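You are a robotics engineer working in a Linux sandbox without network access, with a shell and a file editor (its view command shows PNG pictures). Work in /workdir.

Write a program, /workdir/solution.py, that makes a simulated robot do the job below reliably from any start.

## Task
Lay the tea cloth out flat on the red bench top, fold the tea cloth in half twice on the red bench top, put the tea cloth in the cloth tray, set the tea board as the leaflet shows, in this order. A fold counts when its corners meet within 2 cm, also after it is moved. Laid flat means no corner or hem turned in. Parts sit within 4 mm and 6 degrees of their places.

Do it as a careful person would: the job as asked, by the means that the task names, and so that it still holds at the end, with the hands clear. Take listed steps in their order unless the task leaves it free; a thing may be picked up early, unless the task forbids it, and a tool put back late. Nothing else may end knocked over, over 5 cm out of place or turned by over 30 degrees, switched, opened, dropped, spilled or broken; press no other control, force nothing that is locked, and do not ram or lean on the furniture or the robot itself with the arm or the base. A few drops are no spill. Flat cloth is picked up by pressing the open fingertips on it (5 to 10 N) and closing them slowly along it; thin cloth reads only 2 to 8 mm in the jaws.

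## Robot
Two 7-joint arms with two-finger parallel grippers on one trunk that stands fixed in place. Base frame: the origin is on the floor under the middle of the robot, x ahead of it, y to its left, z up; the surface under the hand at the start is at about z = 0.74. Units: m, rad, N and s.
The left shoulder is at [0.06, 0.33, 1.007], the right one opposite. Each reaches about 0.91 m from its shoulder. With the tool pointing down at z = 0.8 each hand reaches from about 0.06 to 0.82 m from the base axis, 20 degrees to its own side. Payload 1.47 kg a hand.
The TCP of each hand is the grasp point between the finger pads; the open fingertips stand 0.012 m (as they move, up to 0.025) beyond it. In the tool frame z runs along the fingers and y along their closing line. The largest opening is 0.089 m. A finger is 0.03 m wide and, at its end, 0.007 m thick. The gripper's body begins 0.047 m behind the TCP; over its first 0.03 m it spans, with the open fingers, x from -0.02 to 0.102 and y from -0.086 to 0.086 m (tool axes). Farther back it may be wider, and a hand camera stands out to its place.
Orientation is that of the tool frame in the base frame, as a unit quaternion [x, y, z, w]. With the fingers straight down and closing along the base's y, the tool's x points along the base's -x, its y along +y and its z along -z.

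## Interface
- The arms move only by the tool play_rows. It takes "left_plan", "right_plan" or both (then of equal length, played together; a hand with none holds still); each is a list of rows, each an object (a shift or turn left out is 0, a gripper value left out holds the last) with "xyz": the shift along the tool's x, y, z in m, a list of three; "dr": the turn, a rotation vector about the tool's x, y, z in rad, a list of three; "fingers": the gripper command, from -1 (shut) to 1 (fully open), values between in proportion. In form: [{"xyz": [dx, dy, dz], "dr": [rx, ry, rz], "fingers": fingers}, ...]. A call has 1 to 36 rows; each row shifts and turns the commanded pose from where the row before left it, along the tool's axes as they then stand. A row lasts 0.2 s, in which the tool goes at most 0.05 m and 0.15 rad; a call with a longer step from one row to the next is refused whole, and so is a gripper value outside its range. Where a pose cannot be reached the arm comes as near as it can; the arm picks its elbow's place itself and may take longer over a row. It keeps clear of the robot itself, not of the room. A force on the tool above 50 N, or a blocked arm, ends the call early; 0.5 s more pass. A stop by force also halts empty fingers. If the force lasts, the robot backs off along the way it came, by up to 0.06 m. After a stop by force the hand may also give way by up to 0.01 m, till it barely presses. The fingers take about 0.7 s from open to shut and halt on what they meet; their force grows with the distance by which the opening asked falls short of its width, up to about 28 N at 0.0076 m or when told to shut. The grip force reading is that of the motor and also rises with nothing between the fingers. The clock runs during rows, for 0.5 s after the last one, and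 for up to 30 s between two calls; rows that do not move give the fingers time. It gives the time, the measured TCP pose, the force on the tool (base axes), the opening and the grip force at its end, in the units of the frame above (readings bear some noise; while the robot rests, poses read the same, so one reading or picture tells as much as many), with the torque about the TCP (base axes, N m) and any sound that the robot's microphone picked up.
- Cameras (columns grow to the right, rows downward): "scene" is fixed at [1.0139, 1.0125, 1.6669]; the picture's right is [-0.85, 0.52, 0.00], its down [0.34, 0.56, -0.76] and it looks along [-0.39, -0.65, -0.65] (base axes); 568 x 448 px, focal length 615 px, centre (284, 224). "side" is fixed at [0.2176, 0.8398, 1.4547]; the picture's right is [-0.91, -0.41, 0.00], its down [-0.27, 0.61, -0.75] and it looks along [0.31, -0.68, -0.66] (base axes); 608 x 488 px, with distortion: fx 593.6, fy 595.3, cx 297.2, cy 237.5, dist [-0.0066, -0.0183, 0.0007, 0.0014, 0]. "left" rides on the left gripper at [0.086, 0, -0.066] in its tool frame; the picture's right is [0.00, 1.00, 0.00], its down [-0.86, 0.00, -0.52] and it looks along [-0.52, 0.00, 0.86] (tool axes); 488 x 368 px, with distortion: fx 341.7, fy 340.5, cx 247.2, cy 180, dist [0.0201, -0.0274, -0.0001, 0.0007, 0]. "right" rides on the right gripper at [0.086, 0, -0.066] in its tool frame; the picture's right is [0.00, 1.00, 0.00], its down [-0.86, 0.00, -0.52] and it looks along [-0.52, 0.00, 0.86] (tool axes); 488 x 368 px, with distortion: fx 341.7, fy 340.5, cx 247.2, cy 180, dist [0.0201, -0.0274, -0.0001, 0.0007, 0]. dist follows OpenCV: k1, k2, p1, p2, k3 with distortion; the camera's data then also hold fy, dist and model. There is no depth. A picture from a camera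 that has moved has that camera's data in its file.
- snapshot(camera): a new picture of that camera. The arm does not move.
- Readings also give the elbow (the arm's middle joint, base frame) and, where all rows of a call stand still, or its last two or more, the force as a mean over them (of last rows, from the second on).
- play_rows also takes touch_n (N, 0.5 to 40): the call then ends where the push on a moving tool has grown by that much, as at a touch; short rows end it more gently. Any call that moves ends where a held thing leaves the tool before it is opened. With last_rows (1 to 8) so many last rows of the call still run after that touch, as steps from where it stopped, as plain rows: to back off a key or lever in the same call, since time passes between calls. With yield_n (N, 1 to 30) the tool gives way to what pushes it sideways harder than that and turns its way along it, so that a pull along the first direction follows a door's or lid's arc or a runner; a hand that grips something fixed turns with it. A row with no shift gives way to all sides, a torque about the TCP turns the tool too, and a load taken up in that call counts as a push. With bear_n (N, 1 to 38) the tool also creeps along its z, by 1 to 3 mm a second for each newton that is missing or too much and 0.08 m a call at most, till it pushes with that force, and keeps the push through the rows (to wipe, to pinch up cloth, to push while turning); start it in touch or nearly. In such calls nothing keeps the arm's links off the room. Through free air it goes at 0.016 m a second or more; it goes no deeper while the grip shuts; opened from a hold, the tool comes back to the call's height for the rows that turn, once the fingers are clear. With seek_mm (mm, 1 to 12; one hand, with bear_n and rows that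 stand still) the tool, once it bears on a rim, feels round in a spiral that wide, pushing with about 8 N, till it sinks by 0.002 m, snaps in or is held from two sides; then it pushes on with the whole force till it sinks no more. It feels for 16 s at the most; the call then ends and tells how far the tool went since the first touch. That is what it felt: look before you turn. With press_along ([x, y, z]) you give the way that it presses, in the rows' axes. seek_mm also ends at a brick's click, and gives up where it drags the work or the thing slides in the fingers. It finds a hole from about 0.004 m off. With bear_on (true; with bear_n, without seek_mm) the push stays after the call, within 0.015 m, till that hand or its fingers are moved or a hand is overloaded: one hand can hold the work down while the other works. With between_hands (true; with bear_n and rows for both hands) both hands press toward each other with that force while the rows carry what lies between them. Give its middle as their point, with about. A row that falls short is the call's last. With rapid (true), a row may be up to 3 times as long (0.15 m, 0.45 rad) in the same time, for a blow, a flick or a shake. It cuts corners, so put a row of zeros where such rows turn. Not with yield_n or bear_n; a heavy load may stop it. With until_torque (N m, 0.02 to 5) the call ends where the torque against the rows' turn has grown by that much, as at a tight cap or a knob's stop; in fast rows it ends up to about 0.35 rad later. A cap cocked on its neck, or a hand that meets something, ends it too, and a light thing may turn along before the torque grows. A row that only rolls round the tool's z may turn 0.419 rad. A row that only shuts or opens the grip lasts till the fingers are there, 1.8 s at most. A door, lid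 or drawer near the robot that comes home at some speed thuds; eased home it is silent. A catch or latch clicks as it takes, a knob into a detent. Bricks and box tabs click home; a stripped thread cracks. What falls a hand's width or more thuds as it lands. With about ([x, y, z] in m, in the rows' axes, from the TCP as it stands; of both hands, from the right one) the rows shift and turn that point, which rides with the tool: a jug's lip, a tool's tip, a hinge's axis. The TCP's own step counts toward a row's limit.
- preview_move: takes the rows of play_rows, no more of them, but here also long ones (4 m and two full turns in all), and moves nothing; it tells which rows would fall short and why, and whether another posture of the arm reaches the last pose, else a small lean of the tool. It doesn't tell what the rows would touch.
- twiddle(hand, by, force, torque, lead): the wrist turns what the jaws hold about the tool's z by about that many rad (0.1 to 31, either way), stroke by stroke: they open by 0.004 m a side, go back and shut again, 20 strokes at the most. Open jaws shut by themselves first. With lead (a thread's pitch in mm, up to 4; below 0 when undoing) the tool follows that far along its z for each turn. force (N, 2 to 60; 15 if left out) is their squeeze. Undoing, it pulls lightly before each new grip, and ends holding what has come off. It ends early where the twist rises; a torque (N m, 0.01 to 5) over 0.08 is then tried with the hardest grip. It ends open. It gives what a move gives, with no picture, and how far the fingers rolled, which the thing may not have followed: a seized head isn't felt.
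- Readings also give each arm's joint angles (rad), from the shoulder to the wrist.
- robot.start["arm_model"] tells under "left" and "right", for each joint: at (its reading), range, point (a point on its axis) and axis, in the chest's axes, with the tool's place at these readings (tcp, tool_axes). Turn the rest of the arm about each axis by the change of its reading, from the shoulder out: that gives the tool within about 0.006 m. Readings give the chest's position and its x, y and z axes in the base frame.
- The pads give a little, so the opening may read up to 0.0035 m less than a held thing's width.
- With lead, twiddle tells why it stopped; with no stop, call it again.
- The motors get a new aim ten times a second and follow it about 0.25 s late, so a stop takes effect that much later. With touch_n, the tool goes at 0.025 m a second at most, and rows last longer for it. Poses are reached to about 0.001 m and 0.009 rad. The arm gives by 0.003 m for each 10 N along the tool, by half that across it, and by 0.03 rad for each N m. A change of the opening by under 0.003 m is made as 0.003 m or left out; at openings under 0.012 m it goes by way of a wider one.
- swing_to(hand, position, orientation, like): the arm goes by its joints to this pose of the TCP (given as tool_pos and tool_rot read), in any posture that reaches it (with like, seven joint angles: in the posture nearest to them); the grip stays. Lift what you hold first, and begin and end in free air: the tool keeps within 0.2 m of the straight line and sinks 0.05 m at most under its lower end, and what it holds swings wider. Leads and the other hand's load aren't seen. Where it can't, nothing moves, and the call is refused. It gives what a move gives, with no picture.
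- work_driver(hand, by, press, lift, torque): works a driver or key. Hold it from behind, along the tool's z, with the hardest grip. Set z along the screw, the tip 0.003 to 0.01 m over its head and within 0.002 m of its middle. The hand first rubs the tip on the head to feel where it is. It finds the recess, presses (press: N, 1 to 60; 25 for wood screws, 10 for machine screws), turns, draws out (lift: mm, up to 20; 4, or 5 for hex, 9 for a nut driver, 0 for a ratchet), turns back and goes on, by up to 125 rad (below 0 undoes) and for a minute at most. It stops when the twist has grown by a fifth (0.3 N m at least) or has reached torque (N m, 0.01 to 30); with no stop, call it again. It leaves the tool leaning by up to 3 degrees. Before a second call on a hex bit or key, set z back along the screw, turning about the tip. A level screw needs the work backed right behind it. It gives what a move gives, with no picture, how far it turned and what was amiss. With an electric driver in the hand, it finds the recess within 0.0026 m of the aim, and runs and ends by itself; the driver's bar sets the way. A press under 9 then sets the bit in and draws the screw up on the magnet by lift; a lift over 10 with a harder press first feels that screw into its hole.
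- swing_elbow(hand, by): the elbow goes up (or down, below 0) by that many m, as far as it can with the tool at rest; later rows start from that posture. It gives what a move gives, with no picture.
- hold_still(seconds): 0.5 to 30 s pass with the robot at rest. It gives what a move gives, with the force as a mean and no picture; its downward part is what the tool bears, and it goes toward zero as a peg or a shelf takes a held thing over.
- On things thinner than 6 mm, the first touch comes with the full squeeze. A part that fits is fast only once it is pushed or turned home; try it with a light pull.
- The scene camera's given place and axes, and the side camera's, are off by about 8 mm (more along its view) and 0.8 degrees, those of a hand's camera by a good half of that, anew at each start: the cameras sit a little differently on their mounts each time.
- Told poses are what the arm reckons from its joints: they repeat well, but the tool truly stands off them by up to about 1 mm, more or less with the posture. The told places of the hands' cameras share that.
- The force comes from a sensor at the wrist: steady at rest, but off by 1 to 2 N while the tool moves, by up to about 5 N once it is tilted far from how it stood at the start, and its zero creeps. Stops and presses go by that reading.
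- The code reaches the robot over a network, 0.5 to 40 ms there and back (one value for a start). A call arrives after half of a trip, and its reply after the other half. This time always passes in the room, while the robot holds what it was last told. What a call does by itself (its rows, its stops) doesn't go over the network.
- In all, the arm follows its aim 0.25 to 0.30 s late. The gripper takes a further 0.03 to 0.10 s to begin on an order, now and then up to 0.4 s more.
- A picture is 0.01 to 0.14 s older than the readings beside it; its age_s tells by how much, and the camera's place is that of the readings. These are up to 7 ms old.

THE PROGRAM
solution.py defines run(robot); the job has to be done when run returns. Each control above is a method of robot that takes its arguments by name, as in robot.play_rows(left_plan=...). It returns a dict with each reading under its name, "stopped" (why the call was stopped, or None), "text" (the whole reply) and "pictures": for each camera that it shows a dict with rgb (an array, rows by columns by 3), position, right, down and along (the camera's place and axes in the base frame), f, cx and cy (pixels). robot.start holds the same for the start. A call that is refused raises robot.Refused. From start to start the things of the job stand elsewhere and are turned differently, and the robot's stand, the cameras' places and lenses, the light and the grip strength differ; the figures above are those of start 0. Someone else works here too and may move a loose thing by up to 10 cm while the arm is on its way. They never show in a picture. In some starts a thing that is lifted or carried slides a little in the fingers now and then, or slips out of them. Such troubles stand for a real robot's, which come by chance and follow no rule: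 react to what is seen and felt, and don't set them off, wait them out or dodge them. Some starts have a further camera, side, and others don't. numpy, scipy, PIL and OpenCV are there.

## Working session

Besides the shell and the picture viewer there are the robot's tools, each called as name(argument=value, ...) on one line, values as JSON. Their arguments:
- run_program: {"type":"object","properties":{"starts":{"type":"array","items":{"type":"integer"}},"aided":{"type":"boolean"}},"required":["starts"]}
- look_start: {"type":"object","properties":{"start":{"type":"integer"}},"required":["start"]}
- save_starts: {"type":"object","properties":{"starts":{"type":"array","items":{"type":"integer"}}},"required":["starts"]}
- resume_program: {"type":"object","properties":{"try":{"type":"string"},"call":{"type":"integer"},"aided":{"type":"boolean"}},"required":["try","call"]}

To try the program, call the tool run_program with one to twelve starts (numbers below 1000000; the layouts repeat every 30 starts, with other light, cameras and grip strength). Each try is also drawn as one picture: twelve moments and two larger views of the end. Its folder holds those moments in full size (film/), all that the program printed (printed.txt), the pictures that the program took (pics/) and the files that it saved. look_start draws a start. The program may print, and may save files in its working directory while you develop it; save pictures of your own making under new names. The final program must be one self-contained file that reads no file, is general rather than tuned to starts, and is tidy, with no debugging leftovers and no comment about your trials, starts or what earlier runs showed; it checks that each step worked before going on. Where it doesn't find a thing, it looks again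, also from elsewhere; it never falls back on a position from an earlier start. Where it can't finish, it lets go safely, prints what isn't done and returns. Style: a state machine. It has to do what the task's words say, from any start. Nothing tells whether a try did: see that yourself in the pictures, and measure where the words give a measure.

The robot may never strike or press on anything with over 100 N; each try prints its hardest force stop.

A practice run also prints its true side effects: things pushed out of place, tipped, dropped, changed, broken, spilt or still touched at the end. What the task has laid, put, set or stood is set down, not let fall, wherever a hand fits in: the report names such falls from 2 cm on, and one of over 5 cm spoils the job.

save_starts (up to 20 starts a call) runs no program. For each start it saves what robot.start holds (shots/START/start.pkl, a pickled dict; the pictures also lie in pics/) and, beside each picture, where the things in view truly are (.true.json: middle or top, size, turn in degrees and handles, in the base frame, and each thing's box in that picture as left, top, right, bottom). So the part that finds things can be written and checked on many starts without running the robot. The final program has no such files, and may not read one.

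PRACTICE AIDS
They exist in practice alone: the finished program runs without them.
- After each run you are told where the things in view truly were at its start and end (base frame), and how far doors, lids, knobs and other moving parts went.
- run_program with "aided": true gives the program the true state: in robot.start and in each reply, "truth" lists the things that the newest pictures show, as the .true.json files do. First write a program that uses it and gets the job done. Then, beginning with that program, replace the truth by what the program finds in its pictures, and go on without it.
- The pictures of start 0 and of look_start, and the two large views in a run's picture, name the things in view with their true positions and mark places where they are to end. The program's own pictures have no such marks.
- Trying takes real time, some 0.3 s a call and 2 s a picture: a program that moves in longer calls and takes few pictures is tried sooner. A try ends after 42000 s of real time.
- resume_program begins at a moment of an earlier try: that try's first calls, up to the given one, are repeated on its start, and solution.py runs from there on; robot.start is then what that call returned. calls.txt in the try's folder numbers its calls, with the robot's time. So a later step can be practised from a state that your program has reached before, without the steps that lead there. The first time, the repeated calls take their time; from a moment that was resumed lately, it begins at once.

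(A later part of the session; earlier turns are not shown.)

```bash
cd /workdir; sed -n 400,760p dev/m_cloth.py
```

```text
        def both(centre, high, span, done, lean):
            line = heading(angle_of(apart) + done * turn)
            return {hand: tips_at(hand, centre + SIDE[hand] * line * span / 2, high, yaws[hand] + done * turn,
                                  -SIDE[hand] * lean * line - [np.interp(centre[0], [0.15, 0.33], [0.8, 0]) * (high > 0.15), 0]) for hand in HANDS}

        def follow(stages, step):
            arms.move({hand: [stage[hand] for stage in stages] for hand in HANDS}, step=step)

        def crowding(end):
            places = [end + [0, SIDE[hand] * (most + 0.06) / 2] for hand in HANDS]
            return max(0.025 - self.bench.surroundings(places)[0].min(), 0)

        x = max(zone[0] - trail * (CLOTH_SIDE / 2 - HEM_INSET), 0.28)
        end = min((np.array([x, zone[1] + shift]) for shift in (0, 0.02, -0.02, 0.04, -0.04, 0.06, -0.06)), key=crowding)
        room = self.bench.far - 0.03 - end[0] if trail > 0 else end[0] - 0.2
        track = lay_track(0.285, np.clip(room - 0.31, 0.01, 0.05))
        if trail < 0 and end[0] - self.bench.near < 0.42:
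            track = scrape_track(end[0] - self.bench.near)
        start, top = end + [trail * track[0][0], 0], track[0][1] + 0.02
        span = min(norm(apart) - 0.005, 0.29)
        lifted = middle + 0.6 * (zone - middle)
        follow([both(middle, 0.08, span, 0, 0.1), both(lifted, top, span, 0, 0.2)]
               + [both(lifted + done * (start - lifted), top, span, done, 0.2) for done in (0.25, 0.5, 0.75, 1)], 0.035)
        span = self.stretch(most) - 0.004
        follow([both(end + [trail * far, 0], high, span, 1, 0.2 * min(high / 0.1, 1)) for far, high in track[:-1]]
               + [both(end, 0.028, span, 1, 0)] + press * [both(end, 0.006, span - 0.03, 1, 0)], 0.03)

    def drag(self, ways, width):
        """Presses each hand on the cloth at the first of its poses, and takes it through the others."""
        arms = self.arms
        arms.move({hand: [way[0] + [0, 0, z, 0, 0, 0] for z in (0.14, 0.05)] for hand, way in ways.items()}, width=width)
        for hand in ways:
            arms.shift([hand], [0, 0, -0.063], step=0.005, touch_n=3)
        dbg(st, arms, "pressed", list(ways))
        if max(arms.tip(hand)[2] for hand in ways) > BENCH_Z + 0.025:
            raise Trouble("something hard lies under the cloth")
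        arms.move({hand: way + np.array([0, 0, arms.pose(hand)[2] - way[0][2], 0, 0, 0]) for hand, way in ways.items()}, step=0.015, bear_n=5)
        dbg(st, arms, "drawn", list(ways))
        self.lift_off(list(ways))

    def slide_way(self, sight, points, way, most):
        """The poses, by hand, for sliding the cloth by the foremost of some points as far as there is room, and how far that is."""
        offsets = points - sight.centre
        place = points[np.argmax(offsets @ way - 0.7 * abs(offsets @ across(way)))]
        runs = np.linspace(0, max(most, 0), int(abs(most) / 0.02) + 2)
        outlines = sight.edge[::8] + runs[:, None, None] * way
        room = np.minimum(self.bench.surroundings(outlines)[0].min(-1), self.bench.inset(outlines))
        free = (room > np.minimum(room[0] - 0.002, 0.008)).all(1)
        options = []
        for hand, turn in product(HANDS, (0, 0.8, -0.8, 1.5, -1.5)):
            places = place + runs[:, None] * way
            poses = np.array([tips_at(hand, at, 0.003, easy_yaw(hand, places.mean(0)) + turn) for at in places])
            gaps = self.bench.gaps(poses, 0.03)
            count = max(np.argmin(np.r_[free & (gaps > 0.007) & (abs(reach(hand, places) - 0.505) < 0.225), False]), 1)
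            options.append((runs[count - 1] + min(gaps[:count].min(), 0.02) - 0.05 * abs(reach(hand, places).mean() - 0.47) - 0.003 * abs(turn),
                            {hand: poses[:count]}, runs[count - 1]))
        return max(options, key=lambda option: option[0])[1:]

    def slide_heap(self, sight):
        """Slides the cloth as it lies to the work place. Returns whether the way was free."""
        by = self.bench.zone - sight.centre
        ways, run = self.slide_way(sight, sight.core, unit(by), norm(by))
        dbg(log, "slide", by, run)
        if run > 0.03:
            self.drag(ways, 0.03)
        return run > 0.03

    def shift_heap(self, sight):
        """Slides the cloth away from what stands by it, or else lifts it away."""
        bench = self.bench
        options = [(way, *self.slide_way(sight, sight.core, way, 0.16)) for way in FAN[::2]]
        _, ways, run = max(options, key=lambda option: 2 * option[2] - norm(sight.centre + option[2] * option[0] - bench.zone))
        dbg(log, "shift", run)
        if run > 0.07:
            self.drag(ways, 0.03)
            return
        places = bench.zone + np.mgrid[-0.1:0.11:0.02, -0.2:0.21:0.02].reshape(2, -1).T
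        room = np.min([bench.surroundings(places)[0].min(-1), bench.inset(places), norm(places - sight.centre)], axis=0)
        self.put_down(self.take_up(sight, 0), places[np.argmax(room)], 0)

    def tow(self, sight, tried):
        """Slides the cloth away from a blunt corner or a short side, so that what is turned under rolls out.
        It favours ways that were not tried lately, and returns the one it took, or None."""
        middle = sight.quad.mean(0)
        blunt = np.clip((sight.cuts - 0.006) / 0.012, 0, 1.5)
        short = np.clip((CLOTH_SIDE - norm(sight.middles - np.roll(sight.middles, 2, 0))) / 0.02, 0, 1.5)
        options = []
        for start, need in zip([*sight.quad, *sight.middles], [*blunt, *(short + 0.4 * (blunt + np.roll(blunt, 1)))]):
            way, off = unit(middle - start), sight.centre - self.bench.zone
            ways, run = self.slide_way(sight, sight.inner, way, np.sqrt(max(TOW_RANGE ** 2 - (off @ across(way)) ** 2, 0)) - off @ way)
            if run > 0.05:
                options.append(((need + 0.4) * min(run, 0.11) / (1 + 3 * sum(max(way @ old - 0.5, 0) * 2 for old in tried)), way, ways, run))
        if not options:
            return None
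        _, way, ways, run = max(options, key=lambda option: option[0])
        dbg(log, "tow", way, run, list(ways), "blunt", blunt, "short", short)
        self.drag(ways, 0.03)
        return way

    def draw_ways(self, left, right, body):
        """The cost and each hand's poses for drawing two spots apart and square to the robot, in the work place."""
        middle, turn = (left + right) / 2, wrap(PI / 2 - angle_of(left - right))
        end = self.bench.zone + [0.11 * np.sign(across(left - right) @ (body - middle)), 0]
        shares = np.linspace(0, 1, 7)
        spans = np.maximum(np.interp(shares, [0, 0.4, 1], [0, 0.24, 0.275]), norm(left - right))

        def way(hand, offset):
            poses = []
            for share, span in zip(shares, spans):
                inward = -SIDE[hand] * turned(unit(left - right), share * turn)
                spot, yaw = middle + share * (end - middle) - inward * span / 2, angle_of(inward) + offset
                lean = tips_at(hand, spot, 0, yaw, np.interp(span, [0.17, 0.26], [0.3, 0.01]) * inward)[4:]
                poses.append(tips_at(hand, spot + 0.027 * lean, 0.003, yaw, lean))
            twists = np.unwrap([twist(hand, pose, pose[3]) for pose in poses])
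            return (0.3 * abs(offset) + 10 * max(abs(twists).max() - 2.6, 0) + 5 * max(norm(poses[0][4:]) - 0.5, 0)
                    + 1000 * max(0.012 - self.bench.gaps(poses, 0.014).min(), 0)), np.array(poses)

        costs, ways = zip(*[min((way(hand, offset) for offset in np.linspace(-1.5, 1.5, 7)), key=lambda option: option[0]) for hand in HANDS])
        gap = min(arm_gap(dict(zip(HANDS, poses))) for poses in zip(*ways))
        return sum(costs) + 0.5 * abs(turn) + 300 * max(-gap, 0), dict(zip(HANDS, ways))

    def draw_hem(self, sight, skip):
        """Presses on both ends of a hem and draws it straight, skipping so many of the likelier ones. Returns whether it had room."""
        pairs = sight.slack_hems()[:4]
        pairs = dbg(pick_pairs, self, sight, pairs, skip)
        for pair in pairs[skip:] + pairs[:skip]:
            cost, ways = min((self.draw_ways(*ends, sight.centre) for ends in (pair, pair[::-1])), key=lambda option: option[0])
            dbg(log, "draw cost %.2f" % cost)
            if cost < 5:
                self.drag(ways, 0.014)
                return True
        return False

    def grips_at(self, hem, trail):
        """How hard it is to pinch both ends of a hem and to square it to the robot, so that the cloth trails along x; and the grips."""
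        ends = dict(zip(HANDS, hem[::trail]))
        turn = wrap(PI / 2 - angle_of(ends["left"][0] - ends["right"][0]))
        grips = {}
        for hand, (at, way) in ends.items():
            place = at + 0.007 * way + trail * SIDE[hand] * HEM_INSET * across(way)
            grips[hand] = place, way, self.grip_yaw(hand, place, way, turn)
        strain = self.strain({hand: place + PLEAT * way for hand, (place, way, _) in grips.items()}, {hand: grips[hand][2] for hand in HANDS})
        return 0.5 * abs(turn) + strain + 9 * (abs(turn) > 2.2), grips

    def hem_grips(self, sight, trails=(1, -1), trailed=()):
        """The ways to lay the cloth anew by a hem that both hands can take. On a cloth that is nearly flat,
        those come first that let its faults trail over the bench's edge, and sides that have not trailed yet."""
        found, sides = [], sight.straight_sides() if sight.open_share() > 0.75 else []
        for hem in sides or sight.whole_hems():
            inward, options = across(hem[0][1]), []
            for trail in trails:
                cost, grips = self.grips_at(hem, trail)
                if cost < 2.5 and sides:
                    tries = sum(heading(lay.bearing) @ inward > 0.7 and lay.trail <= trail for lay in trailed)
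                    fault = sight.blunt_towards(inward) + min(sight.short_towards(inward), not tries)
                    options.append((cost + 2 * (trail > 0) + 2 * tries - 300 * fault, Lay(grips, trail, angle_of(inward))))
                elif cost < 2.5:
                    options.append((cost + 3 * len(found), Lay(grips, trail, angle_of(inward))))
            if options:
                found.append(min(options, key=lambda option: option[0]))
        dbg(log, "hems", [(round(c, 1), round(l.bearing, 1), l.trail) for c, l in found])
        return [lay for _, lay in sorted(found, key=lambda option: option[0])]

    def lay_anew(self, grips, trail):
        """Takes the cloth by both ends of a hem and lays it out again."""
        self.pinch(grips, PLEAT)
        self.lay_pair(trail)
        self.unpinch(HANDS)
        self.retire(HANDS)

    def turn_over(self, grips):
        """Takes the cloth by a hem and lays it on its other face. That hem stays folded over."""
        arms = self.arms
        self.pinch(grips, PLEAT)
        self.lay_pair(1, press=False)
        arms.grip(HANDS, 0.03)
        arms.move({hand: [arms.pose(hand) + [x, 0, z, 0, 0, 0] for x, z in ((-0.01, -0.017), (-0.06, -0.02))] for hand in HANDS}, step=0.012, rapid=False)
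        self.lift_off(HANDS)

    def pull_apart(self, tips, cuts):
        """Holds the cloth down near the blunter of two opposite corners and draws out the other one."""
        arms = self.arms
        insets = 0.035 + np.minimum(2 * np.maximum(cuts - 0.005, 0), 0.12)
        insets[np.argmin(cuts)] += 0.008
        options = []
        for order in ((0, 1), (1, 0)):
            ends = dict(zip(HANDS, order))
            outward = {hand: unit(tips[end] - tips[1 - end]) for hand, end in ends.items()}
            places = {hand: tips[end] - insets[end] * outward[hand] for hand, end in ends.items()}
            yaws = {hand: self.grip_yaw(hand, places[hand], outward[hand]) for hand in HANDS}
            options.append((self.strain(places, yaws) - outward["left"][1], ends, outward, places, yaws))
        _, ends, outward, places, yaws = min(options, key=lambda option: option[0])
        arms.move({hand: [tips_at(hand, places[hand], z, yaws[hand]) for z in (0.1, 0.025)] for hand in HANDS}, width=0)
        for hand in HANDS:
            arms.shift([hand], [0, 0, -0.033], step=0.005, touch_n=2)
        drawer = next(hand for hand in HANDS if ends[hand] == np.argmin(cuts))
        pull = np.clip(0.426 - norm(tips[0] - tips[1]), 0.007, 0.06)
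        count = int(pull / 0.006) + 1
        arms.nudge({hand: [np.zeros(3)] + [np.r_[outward[hand] * pull / count * (hand == drawer), 0]] * count for hand in HANDS}, bear_n=4)
        dbg(st, arms, "pulled %.3f" % pull)
        self.lift_off(HANDS)

    def smooth(self, sight):
        """Draws out both diagonals, the one with the blunter corner last."""
        for i in sorted((0, 1), key=lambda i: sight.cuts[i::2].max()):
            self.pull_apart(sight.tips[i::2], sight.cuts[i::2])


class Strip:
    """The once-folded cloth. Places on it are given from its right loose corner: along the hems, and back to the fold."""

    def __init__(self, corners):
        self.corners, self.along = corners, unit(corners[1] - corners[0])
        self.back = -across(self.along)

    def at(self, a, b):
        return self.corners[0] + a * self.along + b * self.back

    def holding(self, a, b, high, lean):
        """The pose in which the right hand keeps the short side square, with its fingers leaning along the hems."""
        slanted = rotation(np.r_[0, 0, 0, angle_of(-self.back), -0.33 * self.back])
        return tips_at("right", self.at(a, b), high, *attitude(Rot.from_rotvec(np.r_[lean * self.back, 0]).as_matrix() @ slanted))


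class Folder(Cloth):
    """Folds the flat cloth and puts it away."""

    def fold_first(self, sight):
        """Lifts the middle line at both hems and lays the halves down together, keeping hold of it.
        Returns where the loose corners should lie."""
        arms = self.arms
        ends = {hand: sight.middles[np.argmax(SIDE[hand] * sight.middles[:, 1])] for hand in HANDS}
        line = unit(ends["left"] - ends["right"])
        ends = {hand: ends[hand] - SIDE[hand] * 0.012 * line for hand in HANDS}
        way, todo = across(line), HANDS
        for aside in (0, 0.003, -0.003):
            self.pinch({hand: (ends[hand] + way * (aside - 0.0235), way, angle_of(-SIDE[hand] * line)) for hand in todo}, 0.04, 0, 0.01)
            todo = [hand for hand in todo if arms.width(hand) > 0.005]
            if not todo:
                break
            self.unpinch(todo, 0.04, 0)
        else:
            raise Trouble("the middle line does not come up cleanly")
        half = np.array([0, norm(ends["left"] - ends["right"]) / 2])
        track = lay_track(0.137, np.clip(self.bench.fold[0] - 0.41, 0.03, 0.06))
        ways = {}
        for hand in HANDS:
            lay = [tips_at(hand, self.bench.fold + SIDE[hand] * half - [far, 0], max(high, 0.02), -SIDE[hand] * PI / 2,
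                           [-0.8 * (1 - (high - 0.01) / track[0][1]), 0]) for far, high in track]
            ways[hand] = [tips_at(hand, arms.tip(hand), 0.19, arms.pose(hand)[3]), lay[0] + [0, 0, 0.03, 0, 0, 0], *lay]
        arms.move({hand: way[:3] for hand, way in ways.items()}, step=0.03)
        arms.wait(0.5)
        arms.move({hand: way[3:] for hand, way in ways.items()}, step=0.02)
        return self.bench.fold + np.array([[-0.129, -CLOTH_SIDE / 2], [-0.129, CLOTH_SIDE / 2]])

    def loose_corners(self, expected):
        """The loose corners at the right and the left end of the once-folded cloth."""
        corners = self.look("left", expected.mean(0) + [0.04, 0], 0.42).corners
        found = np.array([min([corner.at for corner in corners] + [place + 1], key=lambda at: norm(at - place)) for place in expected])
        dbg(log, "loose", found, "off", (found - expected) * 1000)
        if norm(found - expected).max() > 0.04:
            raise Trouble("the first fold is not clean")
        return found

    def take_side(self, corners):
        """The left hand raises the fold, so that the right can take the short side by its faces."""
        arms = self.arms
        self.slip_off("left", 0.016, tips_at("left", arms.tip("left") + [0.02, 0, 0], 0.12, -PI / 2))
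        strip = Strip(self.loose_corners(corners))
        along, back, at = strip.along, strip.back, strip.at

        def ridge(a, b, high, lean=0.4):
            return tips_at("left", at(a, b), high, angle_of(-along), -0.5 * along - lean * back)

        def side(a, high=0.026):
            return pose_at("right", above(at(a, 0.077), high), angle_of(-back) + 1.2, 1.1 * along, tip_length(SIDE_OPENING))

        arms.move({"left": ridge(0.117, 0.135, 0.14)}, width=0.045)
        arms.move({"right": tips_at("right", at(0.024, 0.107), 0.06, angle_of(along), -0.5 * back), "left": ridge(0.117, 0.135, 0.1)}, step=0.02)
        arms.move({"left": ridge(0.085, 0.11, 0.025)}, step=0.015)
        arms.grip(["left"], 0)
        dbg(st, arms, "ridge", ["left"])
        if not self.holds("left"):
            raise Trouble("the fold was missed")
        self.slip_off("right", 0.016, tips_at("right", at(-0.05, 0.13), 0.13, angle_of(along) + 0.3, 0.3 * along - 0.2 * back), side(-0.04, 0.1))
        arms.move({"left": ridge(0.091, 0.09, 0.068)}, step=0.015)
        for depth in (0.036, 0.045):
            arms.move({"right": side(-0.035, 0.04)}, width=SIDE_OPENING)
            dbg(side_shot, arms, "right", "raised")
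            arms.move({"right": [side(-0.015), side(depth)]}, step=0.01)
            dbg(side_shot, arms, "right", "in")
            arms.grip(["right"], 0)
            dbg(st, arms, "side", ["right"])
            dbg(side_shot, arms, "right", "shut")
            if 0.0018 < arms.width("right") < 0.005:
                break
            arms.grip(["right"], SIDE_OPENING)
            arms.move({"right": side(-0.015)}, step=0.01, rapid=False)
        else:
            raise Trouble("the short side was not taken whole")
        arms.move({"right": strip.holding(depth - 0.005, 0.055, 0.026, 0.7), "left": ridge(0.077, 0.122, 0.018, 0.6)}, step=0.01)
        self.slip_off("left", 0.02, ridge(0.177, 0.14, 0.15, 0))
        arms.shift(["right"], np.r_[-0.015 * along, 0], step=0.01)
        return strip.corners

    def fold_second(self, corners):
        """Turns over the short side that the right hand holds. Returns the middle of the folded cloth."""
        arms, strip = self.arms, Strip(self.loose_corners(corners))
        chord, length = strip.back @ (arms.tip("right")[:2] - strip.corners[0]), norm(strip.corners[1] - strip.corners[0])
        dbg(log, "chord %.3f tip to far end %.3f length %.3f" % (chord, norm(arms.tip("right")[:2] - strip.corners[1] - chord * strip.back), length))
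        dbg(side_shot, arms, "right", "flat")
        arms.park(["left"])
        end = length - 0.043
        arms.move({"right": [strip.holding(end - to_go, chord + b, high, lean) for to_go, b, high, lean in FLAP_TRACK]}, step=0.02)
        dbg(scene_spread, arms, "held")
        self.slip_off("right", 0.02, tips_at("right", strip.at(end + 0.04, chord + 0.02), 0.11, angle_of(-strip.back)))
        self.retire(["right"])
        return strip.at(0.75 * length, CLOTH_SIDE / 4)

    def squeeze_edge(self, edge, way, yaw):
        """Takes all layers at an edge, with one finger on them and the other on the bench. Returns how far in it holds."""
        arms = self.arms
        for depth in (0.043, 0.05, 0.038):
            width = depth + 0.008
            middle = edge + way * (depth - width / 2)
            arms.move({"left": [pose_at("left", above(middle, z), yaw, 0.1 * way, tip_length(width)) for z in (0.08, 0.035)]}, width=width)
            arms.shift(["left"], [0, 0, BENCH_Z - 0.008 - arms.tip("left")[2]], step=0.005, touch_n=3)
            self.inward["left"] = rotation(arms.pose("left")).T @ np.r_[way, 0]
            self.slide_jaws(["left"], np.r_[np.arange(width, 0.0125, -0.004), 0], 1, 7)
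            dbg(st, arms, "shut", ["left"])
            arms.shift(["left"], [0, 0, 0.015], step=0.0075)
            dbg(st, arms, "edge", ["left"])
            if 0.0028 < arms.width("left") < 0.011:
                return depth
            self.unpinch(["left"], width, 1, 0.004)
        raise Trouble("the grip does not hold all layers")

    def stow(self, edge, places, yaws):
        """Takes the folded cloth by the edge of its first fold and draws it over the bench and the tray's rim."""
        arms = self.arms
        ways = np.c_[np.cos(yaws), np.sin(yaws)]
        arms.move({"left": tips_at("left", edge, 0.14, yaws[0] + PI / 2)})
        depth = self.squeeze_edge(edge, -ways[0], yaws[0] + PI / 2)
        spots = places + ((arms.tip("left")[:2] - places[0]) @ ways[0]) * ways
        to_go = np.r_[np.cumsum(norm(np.diff(spots, axis=0))[::-1])[::-1], 0]
        heights = np.interp(to_go, [0, 0.03, 0.08, 0.2, 0.28], [0.016, 0.04, 0.06, 0.06, 0.02])
        leans = np.interp(heights, [0.016, 0.06], [-0.1, 0.6])[:, None] * ways
        poses = [tips_at("left", *stage) for stage in zip(spots, heights, yaws + PI / 2, leans)]
        arms.move({"left": poses[1:]}, step=0.02)
        dbg(st, arms, "in tray", ["left"])
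        self.unpinch(["left"], depth + 0.004, 1, 0.009)
```

```bash
cd /workdir; cat dev/m_arm.py
```

```text
HOME = {"left": np.array([0.44, 0.45, 1.1, PI, 0, 0]), "right": np.array([0.5, -0.27, 1.1, PI, 0, 0])}


class Arms:
    """Moves both arms through lists of poses and keeps the last readings."""

    def __init__(self, robot):
        self.robot = robot
        self.last = robot.start
        self.mounts = {hand: np.zeros(6) for hand in HANDS}
        self.rest = {"left": pose_at("left", [0.42, 0.58, 1.08], PI), "right": pose_at("right", [0.5, -0.35, 1.08], PI)}

    def pose(self, hand):
        yaw, lean = attitude(Rot.from_quat(self.last[hand + "_tool_rot"]).as_matrix())
        return np.r_[self.last[hand + "_tool_pos"], yaw, lean]

    def width(self, hand):
        return self.last[hand + "_width"]

    def tip(self, hand):
        pose = self.pose(hand)
        return pose[:3] + tip_length(self.width(hand)) * rotation(pose)[:, 2]

    def call(self, control, **arguments):
        try:
            self.last = control(**arguments)
        except self.robot.Refused as refusal:
            raise Trouble("a call was refused: %s" % refusal) from None
        return self.last["stopped"]

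    def play(self, plans, **options):
        return self.call(self.robot.play_rows, **{hand + "_plan": rows for hand, rows in plans.items()}, **options)

    def rows(self, ways, step, turn):
        tracks = {}
        for hand, way in ways.items():
            track = np.vstack([self.pose(hand), way])
            track[:, 3] = [easy_yaw(hand, p) + twist(hand, p, p[3]) for p in track]
            tracks[hand] = track
        legs = np.diff(np.array(list(tracks.values())), axis=1)
        counts = np.ceil(np.maximum(norm(legs[..., :3]) / step, norm(legs[..., 3:]) / turn).max(0) + 1e-6).astype(int)
        plans = {}
        for hand, track in tracks.items():
            poses = np.vstack([track[:1]] + [np.linspace(track[i], track[i + 1], n + 1)[1:] for i, n in enumerate(counts)])
            turns = [rotation(p) for p in poses]
            plans[hand] = [{"xyz": (turns[i].T @ (poses[i + 1, :3] - poses[i, :3])).tolist(),
                            "dr": Rot.from_matrix(turns[i].T @ turns[i + 1]).as_rotvec().tolist()}
                           for i in range(len(poses) - 1)]
        return plans

    def move(self, ways, step=0.045, turn=0.13, width=None, **options):
        """Takes each hand through its poses. Returns why it stopped if options allow a stop."""
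        ways = {hand: np.array([pose_at(hand, p[:3], p[3], p[4:]) for p in np.atleast_2d(way)]) for hand, way in ways.items()}
        if step <= 0.005:
            self.wait(0.5)
        plans = self.rows(ways, step, turn)
        if width is not None:
            for rows in plans.values():
                rows[0]["fingers"] = finger_command(width)
        for first in range(0, len(next(iter(plans.values()))), 36):
            stopped = self.play({hand: rows[first:first + 36] for hand, rows in plans.items()}, **options)
            if stopped and options:
                return stopped
            if stopped:
                raise Trouble("a move was stopped: " + str(stopped))
        for hand, way in ways.items():
            if norm(self.pose(hand)[:3] - way[-1, :3]) > (0.04 if "bear_n" in options else 0.015):
                dbg(log, "SHORT", hand, way[-1], self.pose(hand), self.last[hand + "_joint angles"])
                raise Trouble("the %s hand fell short" % hand)
        return None

    def shift(self, hands, by, **options):
        return self.move({hand: self.pose(hand) + np.r_[by, 0, 0, 0] for hand in hands}, **options)

    def nudge(self, steps, **options):
        """Shifts each hand by its steps from where it was last told to be, as while it presses on something."""
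        return self.play({hand: [{"xyz": (rotation(self.pose(hand)).T @ step).tolist()} for step in own]
                          for hand, own in steps.items()}, **options)

    def grip(self, hands, width):
        self.play({hand: [{"fingers": finger_command(width)}] for hand in hands})

    def wait(self, seconds):
        self.call(self.robot.hold_still, seconds=seconds)

    def swing(self, hand, pose):
        """Goes to a pose by the joints, into the posture with the elbow up and the wrist untwisted."""
        bearing = easy_yaw(hand, pose) - PI
        like = [-SIDE[hand] * bearing, -0.3, 0, 2.0, 0, 1.4, 0]
        self.call(self.robot.swing_to, hand=hand, position=pose[:3].tolist(), like=like,
                  orientation=Rot.from_matrix(rotation(pose)).as_quat().tolist())

    def askew(self, hand):
        """Whether an elbow has wandered aside."""
        return abs(self.last[hand + "_joint angles"][2]) > 0.5 or self.last[hand + "_elbow"][2] < SHOULDER[hand][2] + 0.2

    def halfway(self, hand):
        """A pose on the way to the place of rest that keeps the wrist away from the shoulder."""
        pose = self.pose(hand)
        middle = (pose + self.rest[hand]) / 2
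        middle[:2] += unit(middle[:2] - SHOULDER[hand][:2]) * max(0.44 - reach(hand, middle), 0)
        middle[3] = easy_yaw(hand, middle) + (twist(hand, pose, pose[3]) + twist(hand, self.rest[hand], PI)) / 2
        return middle

    def park(self, hands):
        """Takes hands that are in free air to their places of rest, and brings back their elbows.
        The right elbow comes back first, as a wall may stand on its side."""
        ways = {hand: [self.halfway(hand), self.rest[hand]] for hand in hands
                if norm(self.pose(hand)[:3] - self.rest[hand][:3]) > 0.01 and not (hand == "right" and self.askew(hand))}
        if ways:
            self.move(ways)
        for hand in filter(self.askew, hands):
            dbg(log, "straighten", hand, np.array(self.last[hand + "_joint angles"][:3]), self.pose(hand)[:3])
            if hand == "right" and arm_gap({hand: HOME[hand], "left": self.pose("left")}) > 0.1:
                self.swing(hand, HOME[hand])
                self.move({hand: self.rest[hand]})
            else:
                self.swing(hand, self.rest[hand])

    def untangle(self):
        """Frees arms that have run into each other or to the end of a joint."""
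        for hand in 2 * HANDS:
            with suppress(Trouble):
                self.shift([hand], [0, 0, 0.05], step=0.02, rapid=False)
            with suppress(Trouble):
                self.shift([hand], 0.1 * unit(HOME[hand][:3] - self.pose(hand)[:3]), step=0.02, rapid=False)
        for hand in 2 * HANDS:
            with suppress(Trouble):
                self.swing(hand, HOME[hand])

    def view(self, hand, settle=0.5):
        self.wait(settle)
        self.shot = self.robot.snapshot(camera=hand)
        view = View(self.shot["pictures"][hand], self.width(hand), self.mounts[hand])
        view.hide(*arm_balls(OTHER[hand], self.pose(OTHER[hand]), np.array(self.last[OTHER[hand] + "_elbow"])))
        return view
```

```bash
cd /workdir; cat dev/m_bench.py
```

```text
# A kind of part: the radius and height of its rim, its full height, the width at which it is gripped
# and the fingertips' height there, and its looks (size, green, blue, hollowness) with their leeway.
Kind = namedtuple("Kind", "name count radius rim height width grip looks leeway")
POT = Kind("pot", 1, 0.029, 0.062, 0.062, 0.058, 0.035, (1.02, 0.69, 0.0, 0.65), (0.03, 0.05, 0.05, 0.25))
STRAINER = Kind("strainer", 1, 0.029, 0.045, 0.045, 0.058, 0.037, (1.015, 0.49, 0.11, 0.13), (0.03, 0.04, 0.05, 0.15))
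LID = Kind("lid", 1, 0.0255, 0.009, 0.03, 0.017, 0.019, (1.02, 0.65, 0.02, -0.09), (0.03, 0.04, 0.05, 0.08))
CADDY = Kind("caddy", 1, 0.022, 0.064, 0.064, 0.044, 0.036, (0.98, 0.0, -0.3, -0.1), (0.03, 0.12, 0.1, 0.1))
CUP = Kind("cup", 4, 0.022, 0.038, 0.038, 0.044, 0.018, (1.035, 0.7, 0.0, 0.45), (0.03, 0.05, 0.05, 0.18))
KINDS = (POT, STRAINER, LID, CADDY, CUP)

BOARD_SIZE, BOARD_TOP = np.array([0.252, 0.148]), 0.022
TRAY_SIZE, TRAY_TOP = np.array([0.21, 0.21]), 0.022
LEAFLET_SIZE, LEAFLET_TOP = np.array([0.42, 0.193]), 0.27
RECESSES = np.array([  # x and y on the board, and radius
    [-0.048, 0.038, 0.0247], [0.048, 0.038, 0.0228],
    [-0.096, -0.038, 0.0137], [-0.032, -0.038, 0.0137], [0.032, -0.038, 0.0137], [0.096, -0.038, 0.0137]])
MAP = Grid([0.1, -0.9], [1.0, 1.1], 0.005)
FAN = np.array([heading(angle) for angle in np.arange(0, 2 * PI, PI / 16)])


class Part:
    """A part, its place, the level on which it stands, and how doubtful its sighting was."""

    def __init__(self, kind, at, base=0.0, doubt=0.0):
        self.kind, self.at, self.base, self.doubt = kind, at, base, doubt


class Box(namedtuple("Box", "centre yaw size")):
    """A rectangular thing on the bench."""

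    def place(self, local):
        return self.centre + turned(local, self.yaw)

    def distance(self, points):
        """How far points are outside it; below 0 within."""
        beyond = abs(turned(points - self.centre, -self.yaw)) - self.size / 2
        return norm(np.maximum(beyond, 0)) + np.minimum(beyond.max(-1), 0)


def find_box(layer, size, least):
    """The rectangle that best covers a marked patch of the map, or None."""
    half = int(norm(size) / 2 / MAP.cell) + 5
    cells = MAP.cell * np.moveaxis(np.mgrid[-half:half + 1, -half:half + 1], 0, -1)
    best, found = least, None
    for yaw in np.radians(np.arange(-135, 45 if size[0] != size[1] else -45, 2)):
        distance = Box(np.zeros(2), yaw, size).distance(cells)
        inside = np.clip(0.5 - distance / MAP.cell, 0, 1)
        around = (1 - inside) * (distance < 0.02)
        score = cv2.filter2D(layer.astype(np.float32), -1, inside / inside.sum() - 0.5 * around / around.sum())
        if score.max() > best:
            best, found = score.max(), Box(MAP.low + MAP.cell * np.array(np.unravel_index(score.argmax(), score.shape)), yaw, size)
    return found


def colour_maps(views):
    """For each cell of the map, how many views show it, show bare bench, the board's and the tray's wood."""
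    maps = np.zeros((4,) + MAP.shape)
    for view in views:
        green, blue, _ = np.moveaxis(view.tints(), -1, 0)
        yellow = green - blue
        bare = (abs(yellow) < 0.2) & (green > -0.2) & (green < 0.28)
        board = (yellow > 0.48) & (blue < -0.14) & (green > 0.24) & (green < 0.45)
        tray = (yellow > 0.22) & (yellow < 0.48) & (green > 0.08) & (green < 0.3)
        for layer, mask, height in zip(maps, (np.ones_like(bare), bare, board, tray), (0, 0, BOARD_TOP, 0.012)):
            image, shown = view.plan(MAP, BENCH_Z + height, mask.astype(np.float32))
            layer += image * shown
    return maps[0], maps[1], maps[2] / np.maximum(maps[0], 1), maps[3] / np.maximum(maps[0], 1)


def fit_circle(grid, image, shown, centre, radius, reaches):
    """Fits a circle to the places where an image falls off outward. Also returns the share that fits."""
    for far in reaches:
        offsets = np.linspace(-far, far, 25) * grid.cell
        ways = FAN[grid.sample(shown.astype(np.float32), centre + (radius + 3 * grid.cell) * FAN) > 0.99]
        if len(ways) < 12:
            return centre, radius, 0.0
        profiles = grid.sample(image, centre + (radius + offsets[:, None]) * ways[:, None])
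        points = centre + (radius + falls(profiles, offsets))[:, None] * ways
        fit = optimize.least_squares(lambda x: (norm(points - x[:2]) - x[2]) / grid.cell, np.r_[centre, radius],
                                     loss="cauchy", f_scale=0.4, x_scale=grid.cell)
        centre, radius = fit.x[:2], fit.x[2]
    return centre, radius, (abs(fit.fun) < 0.7).sum() / len(FAN)


def find_parts(view, base=0.0):
    """The parts that stand upright at a level in a picture, known by their rims."""
    level = BENCH_Z + base + 0.04
    depth = view.eye[2] - level
    corners = view.ground(np.array([[0, 0], [0, 1], [1, 0], [1, 1]]) * view.rgb.shape[1::-1], level)[:, :2]
    grid = Grid(np.maximum(corners.min(0), view.eye[:2] - 1.3 * depth), np.minimum(corners.max(0), view.eye[:2] + 1.3 * depth),
                max(depth / view.K[0, 0], 0.0008))
    image, shown = view.plan(grid, level, view.tints())
    green, blue, light = np.moveaxis(image, -1, 0)
    pale = light + (green - blue) / 3 - blue
    edge = pale if base == 0 else abs(green + blue) + 0.6 * pale if base < 0.06 else 2 * (green - blue) + 0.3 * light
    glare = (view.plan(grid, level)[0][..., 0] > 245).astype(np.float32)
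    slope = np.array(np.gradient(cv2.GaussianBlur(edge, (0, 0), 1.0))) * ndimage.binary_erosion(shown, iterations=3)
    slope = (slope / (np.hypot(*slope) + 0.03)).astype(np.float32)
    radii = np.array([kind.radius * depth / (depth + 0.04 - kind.rim) for kind in KINDS])
    guesses = np.outer(radii, 1.02 + np.array([-0.006, 0, 0.006]) / depth).ravel()
    scores = []
    for radius in guesses / grid.cell:
        steps = np.mgrid[-int(radius) - 4:int(radius) + 5, -int(radius) - 4:int(radius) + 5]
        ring = np.exp(-(np.hypot(*steps) - radius) ** 2 / 2)
        scores.append(-sum(cv2.filter2D(slope[k], -1, ring * steps[k] / radius / ring.sum()) for k in (0, 1)))
    best = np.max(scores, axis=0)
    parts = []
    for cell in np.argwhere((best == ndimage.maximum_filter(best, int(2 * radii.min() / grid.cell))) & (best > 0.33)):
        guess = guesses[np.argmax([score[tuple(cell)] for score in scores])]
        centre, radius, share = fit_circle(grid, edge, shown, grid.low + grid.cell * cell, guess, (3.5, 2.5))

        def band(layer, inner, outer):
            return np.median(grid.sample(layer, centre + radius * np.linspace(inner, outer, 4)[:, None, None] * FAN))

        looks = band(green, 0.6, 0.9), band(blue, 0.6, 0.9), band(pale, 0.88, 0.95) - band(pale, 0.6, 0.75)
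        if band(glare, 0, 0.9) > 0.5 and base < 0.06 and abs(radius / radii[KINDS.index(CADDY)] - 1) < 0.05:
            looks = CADDY.looks[1:]
        odds = [norm((np.r_[radius / size, looks] - kind.looks) / kind.leeway) for kind, size in zip(KINDS, radii)]
        if share > 0.6 and min(odds) < 4.5:
            kind = KINDS[np.argmin(odds)]
            at = view.ground(view.project(np.r_[centre, level]), BENCH_Z + base + kind.rim)[:2]
            parts.append(Part(kind, at, base, min(odds) + 8 * (1 - share) + 2 * norm(at - view.eye[:2]) / depth))
    return parts


def board_edges():
    """Points along the edges of the board, and the way outward at each."""
    normals = np.repeat([[1, 0], [-1, 0], [0, 1], [0, -1]], 20, axis=0)
    along = np.tile(np.linspace(-0.9, 0.9, 20), 4)[:, None] * abs(normals[:, ::-1])
    return (normals + along) * BOARD_SIZE / 2, normals


def fit_board(views, board, mount, calibrate):
    """Fits the board to its edges in pictures from above; to calibrate, also the camera's seat on its mount."""
    points, normals = board_edges()
    level = BENCH_Z + BOARD_TOP
    spread = np.r_[0.004, 0.004, 0.008, 0.008, 0.008, 0.008] * calibrate
    state = np.r_[np.zeros(6), board.centre, board.yaw, 0]
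    for far in (0.018, 0.006, 0.004):
        offsets, found = np.linspace(-far, far, 41), []
        for view in views:
            view.seat(mount + state[:6] * spread)
            lines = state[6:8] + turned(points[:, None] + offsets[:, None] * normals[:, None], state[8])
            pixels = view.project(np.dstack([lines, np.full(lines.shape[:2], level)])).astype(np.float32)
            image = cv2.GaussianBlur(view.rgb[..., 1].astype(np.float32), (0, 0), 0.7)
            shown = cv2.remap(view.clear, pixels, None, cv2.INTER_NEAREST).all(1)
            edges = points + falls(cv2.remap(image, pixels, None, cv2.INTER_CUBIC), offsets)[:, None] * normals
            found.append((view, view.project(np.c_[state[6:8] + turned(edges, state[8]), np.full(len(edges), level)]), shown))

        def misfit(x):
            return np.concatenate([
                (((turned(view.seat(mount + x[:6] * spread).ground(pixels, level)[:, :2] - x[6:8], -x[8]) - points) * normals).sum(1)
                 - x[9])[shown] for view, pixels, shown in found])

        state = optimize.least_squares(lambda x: np.r_[misfit(x) / 0.0004, x[:6], x[9] / 0.0005], state, loss="cauchy",
                                       x_scale=np.r_[np.ones(6), 0.003, 0.003, 0.01, 0.001]).x
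    if (abs(misfit(state)) < 0.0008).sum() < 40 * len(views):
        raise Trouble("the board's edges are not where they were expected")
    return Box(state[6:8], state[8], BOARD_SIZE), mount + state[:6] * spread


def recess_darkness(view, board):
    """How much darker the picture is within the recesses than around them."""
    rings = board.place(RECESSES[:, None, None, :2] + (RECESSES[:, 2, None] + [-0.003, 0.004])[..., None, None] * FAN)
    light = lookup(view.tints()[..., 2], view.project(np.concatenate([rings, np.full(rings.shape[:-1] + (1,), BENCH_Z + BOARD_TOP)], -1)))
    return np.median(light[:, 1] - light[:, 0], axis=1)


class Bench:
    """What is known of the bench top and the things on it."""

    def __init__(self, arms):
        self.arms = arms
        self.board = self.tray = self.leaflet = self.zone = self.heap = None
        self.loose, self.seated = [], {}
        self.surveys = 0

    def survey(self):
        """Looks over the whole bench with both hands' cameras; if parts are missing, once more from other places."""
        arms, views = self.arms, []
        for _ in range(2):
            aside = np.array([(0, 0), (0.05, 0.07), (-0.02, 0.12)][self.surveys % 3])
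            self.surveys += 1
            for ys, xs in (((0.32, -0.3), (0.36, 0.53, 0.7)), ((0.64, 0.02), (0.7, 0.53, 0.36))):
                for x in xs:
                    arms.move({hand: view_pose(above(aside + [x, y], 0), 0.5, PI, hand=hand) for hand, y in zip(HANDS, ys)}, width=OPEN)
                    views += [arms.view(hand) for hand in HANDS]
            if self.outline(views)[1][0] < -0.58:
                for x in (0.38, 0.66):
                    arms.move({"right": view_pose(above([x, -0.56], 0), 0.5, PI, hand="right")})
                    views.append(arms.view("right"))
            self.read(views)
            arms.rest["right"] = pose_at("right", [0.49, max(self.ends[0] - 0.04, -0.55), 1.08], PI)
            arms.park(HANDS)
            dbg(log, "survey", len(self.loose), len(self.seated))
            if len(self.loose) + len(self.seated) >= len(SEATS):
                return

    def outline(self, views):
        """The bench's near edge, and its ends."""
        bare = largest(ndimage.binary_opening(colour_maps(views)[1] > 0.6, iterations=2))
        rows, columns = np.flatnonzero(bare.sum(1) > 60), np.flatnonzero(bare.sum(0) > 25)
        if not len(rows) or not len(columns):
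            raise Trouble("the bench is not in view")
        return MAP.low[0] + MAP.cell * rows[0], MAP.low[1] + MAP.cell * columns[[0, -1]]

    def read(self, views):
        cells = MAP.points()
        seen, bare, board, tray = colour_maps(views)
        self.near, self.ends = self.outline(views)
        self.top = (cells[..., 0] >= self.near) & (cells[..., 1] >= self.ends[0]) & (cells[..., 1] <= self.ends[1])
        taken = self.top & (bare < 0.6)
        found = find_box(board * self.top, BOARD_SIZE, 0.25), find_box(tray * self.top, TRAY_SIZE, 0.25) or self.tray
        if None in found:
            raise Trouble("the board or the tray is not in view")
        self.take_board(found[0])
        self.tray = found[1]
        taken &= (self.board.distance(cells) > 0.012) & (self.tray.distance(cells) > 0.012)
        self.leaflet = find_box(taken * np.where(seen > 0, 1.0, 0.5), LEAFLET_SIZE, 0.35) or Box(np.array([2.0, 0]), 0, LEAFLET_SIZE)
        taken &= self.leaflet.distance(cells) > 0.012
        self.loose = []
        for part in sorted((part for view in views for part in find_parts(view)), key=lambda part: part.doubt):
            if (part.doubt < 7 and self.near - 0.02 < part.at[0] < 0.87
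                    and self.leaflet.distance(part.at) > 0 and self.board.distance(part.at) > 0
                    and all(norm(part.at - other.at) > 0.035 for other in self.loose)
                    and sum(other.kind is part.kind for other in self.loose) < part.kind.count):
                self.loose.append(part)
                taken &= norm(cells - part.at) > part.kind.radius + 0.008
        self.clutter = ndimage.binary_opening(taken & (seen > 0), iterations=2)
        self.heap = largest(self.clutter & (cells[..., 0] < 0.86))

    def heap_middle(self):
        """The middle of the largest thing that is none of those known, or None."""
        return MAP.points()[self.heap].mean(0) if self.heap.sum() * MAP.cell ** 2 > 0.004 else None

    def open_cells(self, grid, parts=True):
        """The cells of the bench top on which nothing known stands."""
        cells = grid.points()
        free = self.inset(cells) > 0.004
        for box in (self.board, self.tray, self.leaflet):
            free &= box.distance(cells) > 0.008
        for part in self.loose if parts else ():
            free &= norm(cells - part.at) > part.kind.radius + 0.012
        return free

    def choose_zone(self):
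        """Picks the work place for the cloth, and the place of its first fold."""
        cells, free = MAP.points(), self.open_cells(MAP, False)
        costs = 8 * np.maximum(0.2 - MAP.cell * ndimage.distance_transform_cdt(free, "chessboard"), 0)
        costs += 3 * np.maximum(0.24 - self.leaflet.distance(cells), 0) + norm((cells - [0.48, 0]) * [0.6, 1])
        costs += 3 * np.maximum(cells[..., 1] - 0.08, 0)
        for hand in HANDS:
            costs += 4 * np.maximum(reach(hand, cells + [0.15, SIDE[hand] * 0.06]) - 0.71, 0)
        for part in self.loose:
            costs += 0.03 * (abs(cells - part.at).max(-1) < 0.25)
        self.zone = cells[np.unravel_index(np.argmin(costs), costs.shape)]
        ahead = ~free & (abs(cells[..., 1] - self.zone[1]) < 0.16) & (cells[..., 0] > self.zone[0])
        self.far = cells[ahead][:, 0].min(initial=1.0)
        self.fold = np.array([max(self.near + 0.16, min(self.far - 0.2, 0.47)), self.zone[1]])
        self.track = self.tow_track(self.fold + [-0.129, 0.074], 0, 1)

    def out_of_way(self, points):
        """How far points are from where the cloth and the hands need room."""
        heap = self.zone if self.heap_middle() is None else self.heap_middle()
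        boxes = (Box(self.zone, 0, np.array([0.49, 0.53])), Box(self.fold - [0.035, 0.25], 0, np.array([0.24, 0.2])),
                 Box((heap + self.zone) / 2, angle_of(heap - self.zone), np.array([norm(heap - self.zone), 0.28])))
        return np.min([box.distance(points) for box in boxes] + [self.off_track(points)], axis=0)

    def off_track(self, points):
        """How far parts at these points are from the way of the folded cloth to the tray."""
        places, yaws = self.track
        middles = np.vstack([places + far * np.c_[np.cos(yaws), np.sin(yaws)] for far in (0.04, 0.11)])
        return spatial.KDTree(middles[self.tray.distance(middles) > -0.02]).query(points)[0] - 0.135

    def tow_track(self, tail, yaw, heed):
        """A smooth way along which the folded cloth can be drawn into the tray: places of its trailing edge, and headings.
        The more heed it takes of the parts, the further it goes round them."""
        share = np.linspace(0, 1, 36)[:, None]
        weights = np.hstack([(1 - share) ** 3, 3 * share * (1 - share) ** 2, 3 * share ** 2 * (1 - share), share ** 3])
        outline = np.array([(x, y) for x in (0, 0.05, 0.1, 0.15) for y in (-0.075, 0, 0.075)])
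        options = []
        for side, askew, first, last in product(range(4), (-0.12, 0, 0.12), *[(0.04, 0.07, 0.1, 0.14, 0.2, 0.28, 0.38)] * 2):
            inward = heading(self.tray.yaw + side * PI / 2 + askew)
            end = self.tray.centre - (0.063 - 0.05 * abs(askew)) * inward
            places = weights @ np.array([tail, tail + first * heading(yaw), end - last * inward, end])
            steps = places[2:] - places[:-2]
            yaws = np.unwrap(np.r_[yaw, np.arctan2(steps[:, 1], steps[:, 0]), angle_of(inward)])
            ways = np.c_[np.cos(yaws), np.sin(yaws)]
            cloth = places[:, None] + outline[:, :1] * ways[:, None] + outline[:, 1:] * ways[:, None, ::-1] * [-1, 1]
            lengths, bends = norm(np.diff(places, axis=0)), abs(np.diff(yaws))
            options.append((lengths.sum() + 0.1 * bends.sum() + 2 * np.maximum(bends - lengths / 0.11, 0).sum() + 1.5 * abs(askew)
                            + 0.5 * (yaws[np.argmax(self.tray.distance(cloth).min(1) < 0)] - yaws[-1] + askew) ** 2
                            + 30 * max(0.012 - self.board.distance(cloth).min(), 0) + 80 * max(0.03 - self.leaflet.distance(cloth).min(), 0)
                            + 30 * max(-self.inset(cloth).min() - 0.01, 0) + heed * sum(max(0.055 - norm(cloth - part.at).min(), 0) for part in self.loose)
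                            + 8 * max(abs(reach("left", places + 0.11 * ways) - 0.5).max() - 0.22, 0), places, yaws))
        return min(options, key=lambda option: option[0])[1:]

    def find_tray(self):
        self.arms.move({"left": view_pose(above(self.tray.centre - [0.03, 0], 0), 0.45, PI, hand="left")}, width=OPEN)
        tray = find_box(colour_maps([self.arms.view("left")])[3] * self.top, TRAY_SIZE, 0.25)
        if tray is None:
            raise Trouble("the tray is not where it was")
        self.tray = tray

    def surroundings(self, points, skip=()):
        """The level distance from points to each thing on the bench, and the things' heights."""
        parts = [part for part in self.loose + list(self.seated.values()) if part not in skip]
        discs = [[*part.at, part.kind.radius, part.base + part.kind.rim + 0.008 * (part.kind is LID)] for part in parts]
        discs += [[*part.at, LID.width / 2, part.base + LID.height] for part in parts if part.kind is LID]
        discs += [[*cell, 0.014, 0.06 if cell[0] < 0.85 else 0.15] for cell in MAP.points()[::4, ::4][self.clutter[::4, ::4]]]
        discs = np.array(discs + [[2, 0, 0, 0]])
        points = np.asarray(points)[..., :2]
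        boxes = [(self.board, BOARD_TOP), (self.tray, TRAY_TOP)] + [
            (self.leaflet._replace(size=LEAFLET_SIZE * [1, 1 - low]), LEAFLET_TOP * (low + 0.25)) for low in (0, 0.25, 0.5, 0.75)]
        distances = np.concatenate([norm(points[..., None, :] - discs[:, :2]) - discs[:, 2],
                                    np.stack([box.distance(points) for box, _ in boxes], -1)], -1)
        return distances, np.r_[discs[:, 3], [height for _, height in boxes]]

    def gaps(self, poses, width, skip=()):
        """The room that a hand has at each pose."""
        shape = hand_shape(width)
        centres = placed(poses, shape)
        distances, heights = self.surroundings(centres, skip)
        return (np.hypot(np.maximum(distances, 0), np.maximum(centres[..., 2:] - BENCH_Z - heights, 0)).min(-1) - shape[:, 3]).min(-1)

    def inset(self, points):
        """How far points are within the edges of the bench top."""
        return np.minimum(points[..., 0] - self.near, np.minimum(points[..., 1] - self.ends[0], self.ends[1] - points[..., 1]))

    def take_board(self, box):
        """Keeps a newly seen place of the board, the same way round as before."""
        flip = self.board is not None and np.cos(box.yaw - self.board.yaw) < 0
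        self.board = box._replace(yaw=wrap(box.yaw + PI * flip))
        for seat, part in self.seated.items():
            part.at = self.place_of(seat)

    def place_of(self, seat):
        return self.board.place(RECESSES[seat.recess, :2])

    def board_pose(self, height, turn=0.0, tilt=0.28):
        """A pose with the left camera over the board, so that it sees none of its sides."""
        yaw = easy_yaw("left", self.board.centre) + turn
        pose = np.r_[0, 0, 0, yaw, -tilt * heading(yaw)]
        pose[:3] = above(self.board.centre - 0.05 * heading(yaw), BOARD_TOP + height) - rotation(pose) @ CAMERA_AT
        return pose

    def calibrate(self):
        """Finds how the left camera sits on its mount, and which way round the board lies."""
        arms, views = self.arms, []
        for height, turn, tilt in ((0.4, 0, 0.3), (0.4, 1.5, 0.4), (0.22, 1.5, 0.2), (0.22, 0, 0.2), (0.22, -1.5, 0.2), (0.4, -1.5, 0.4)):
            arms.move({"left": self.board_pose(height, turn, tilt)}, width=OPEN)
            views.append(arms.view("left"))
        arms.park(["left"])
        board, arms.mounts["left"] = fit_board(views, self.board, np.zeros(6), True)
        self.board = max((board, board._replace(yaw=wrap(board.yaw + PI))), key=lambda box: recess_darkness(views[0], box).sum())
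```

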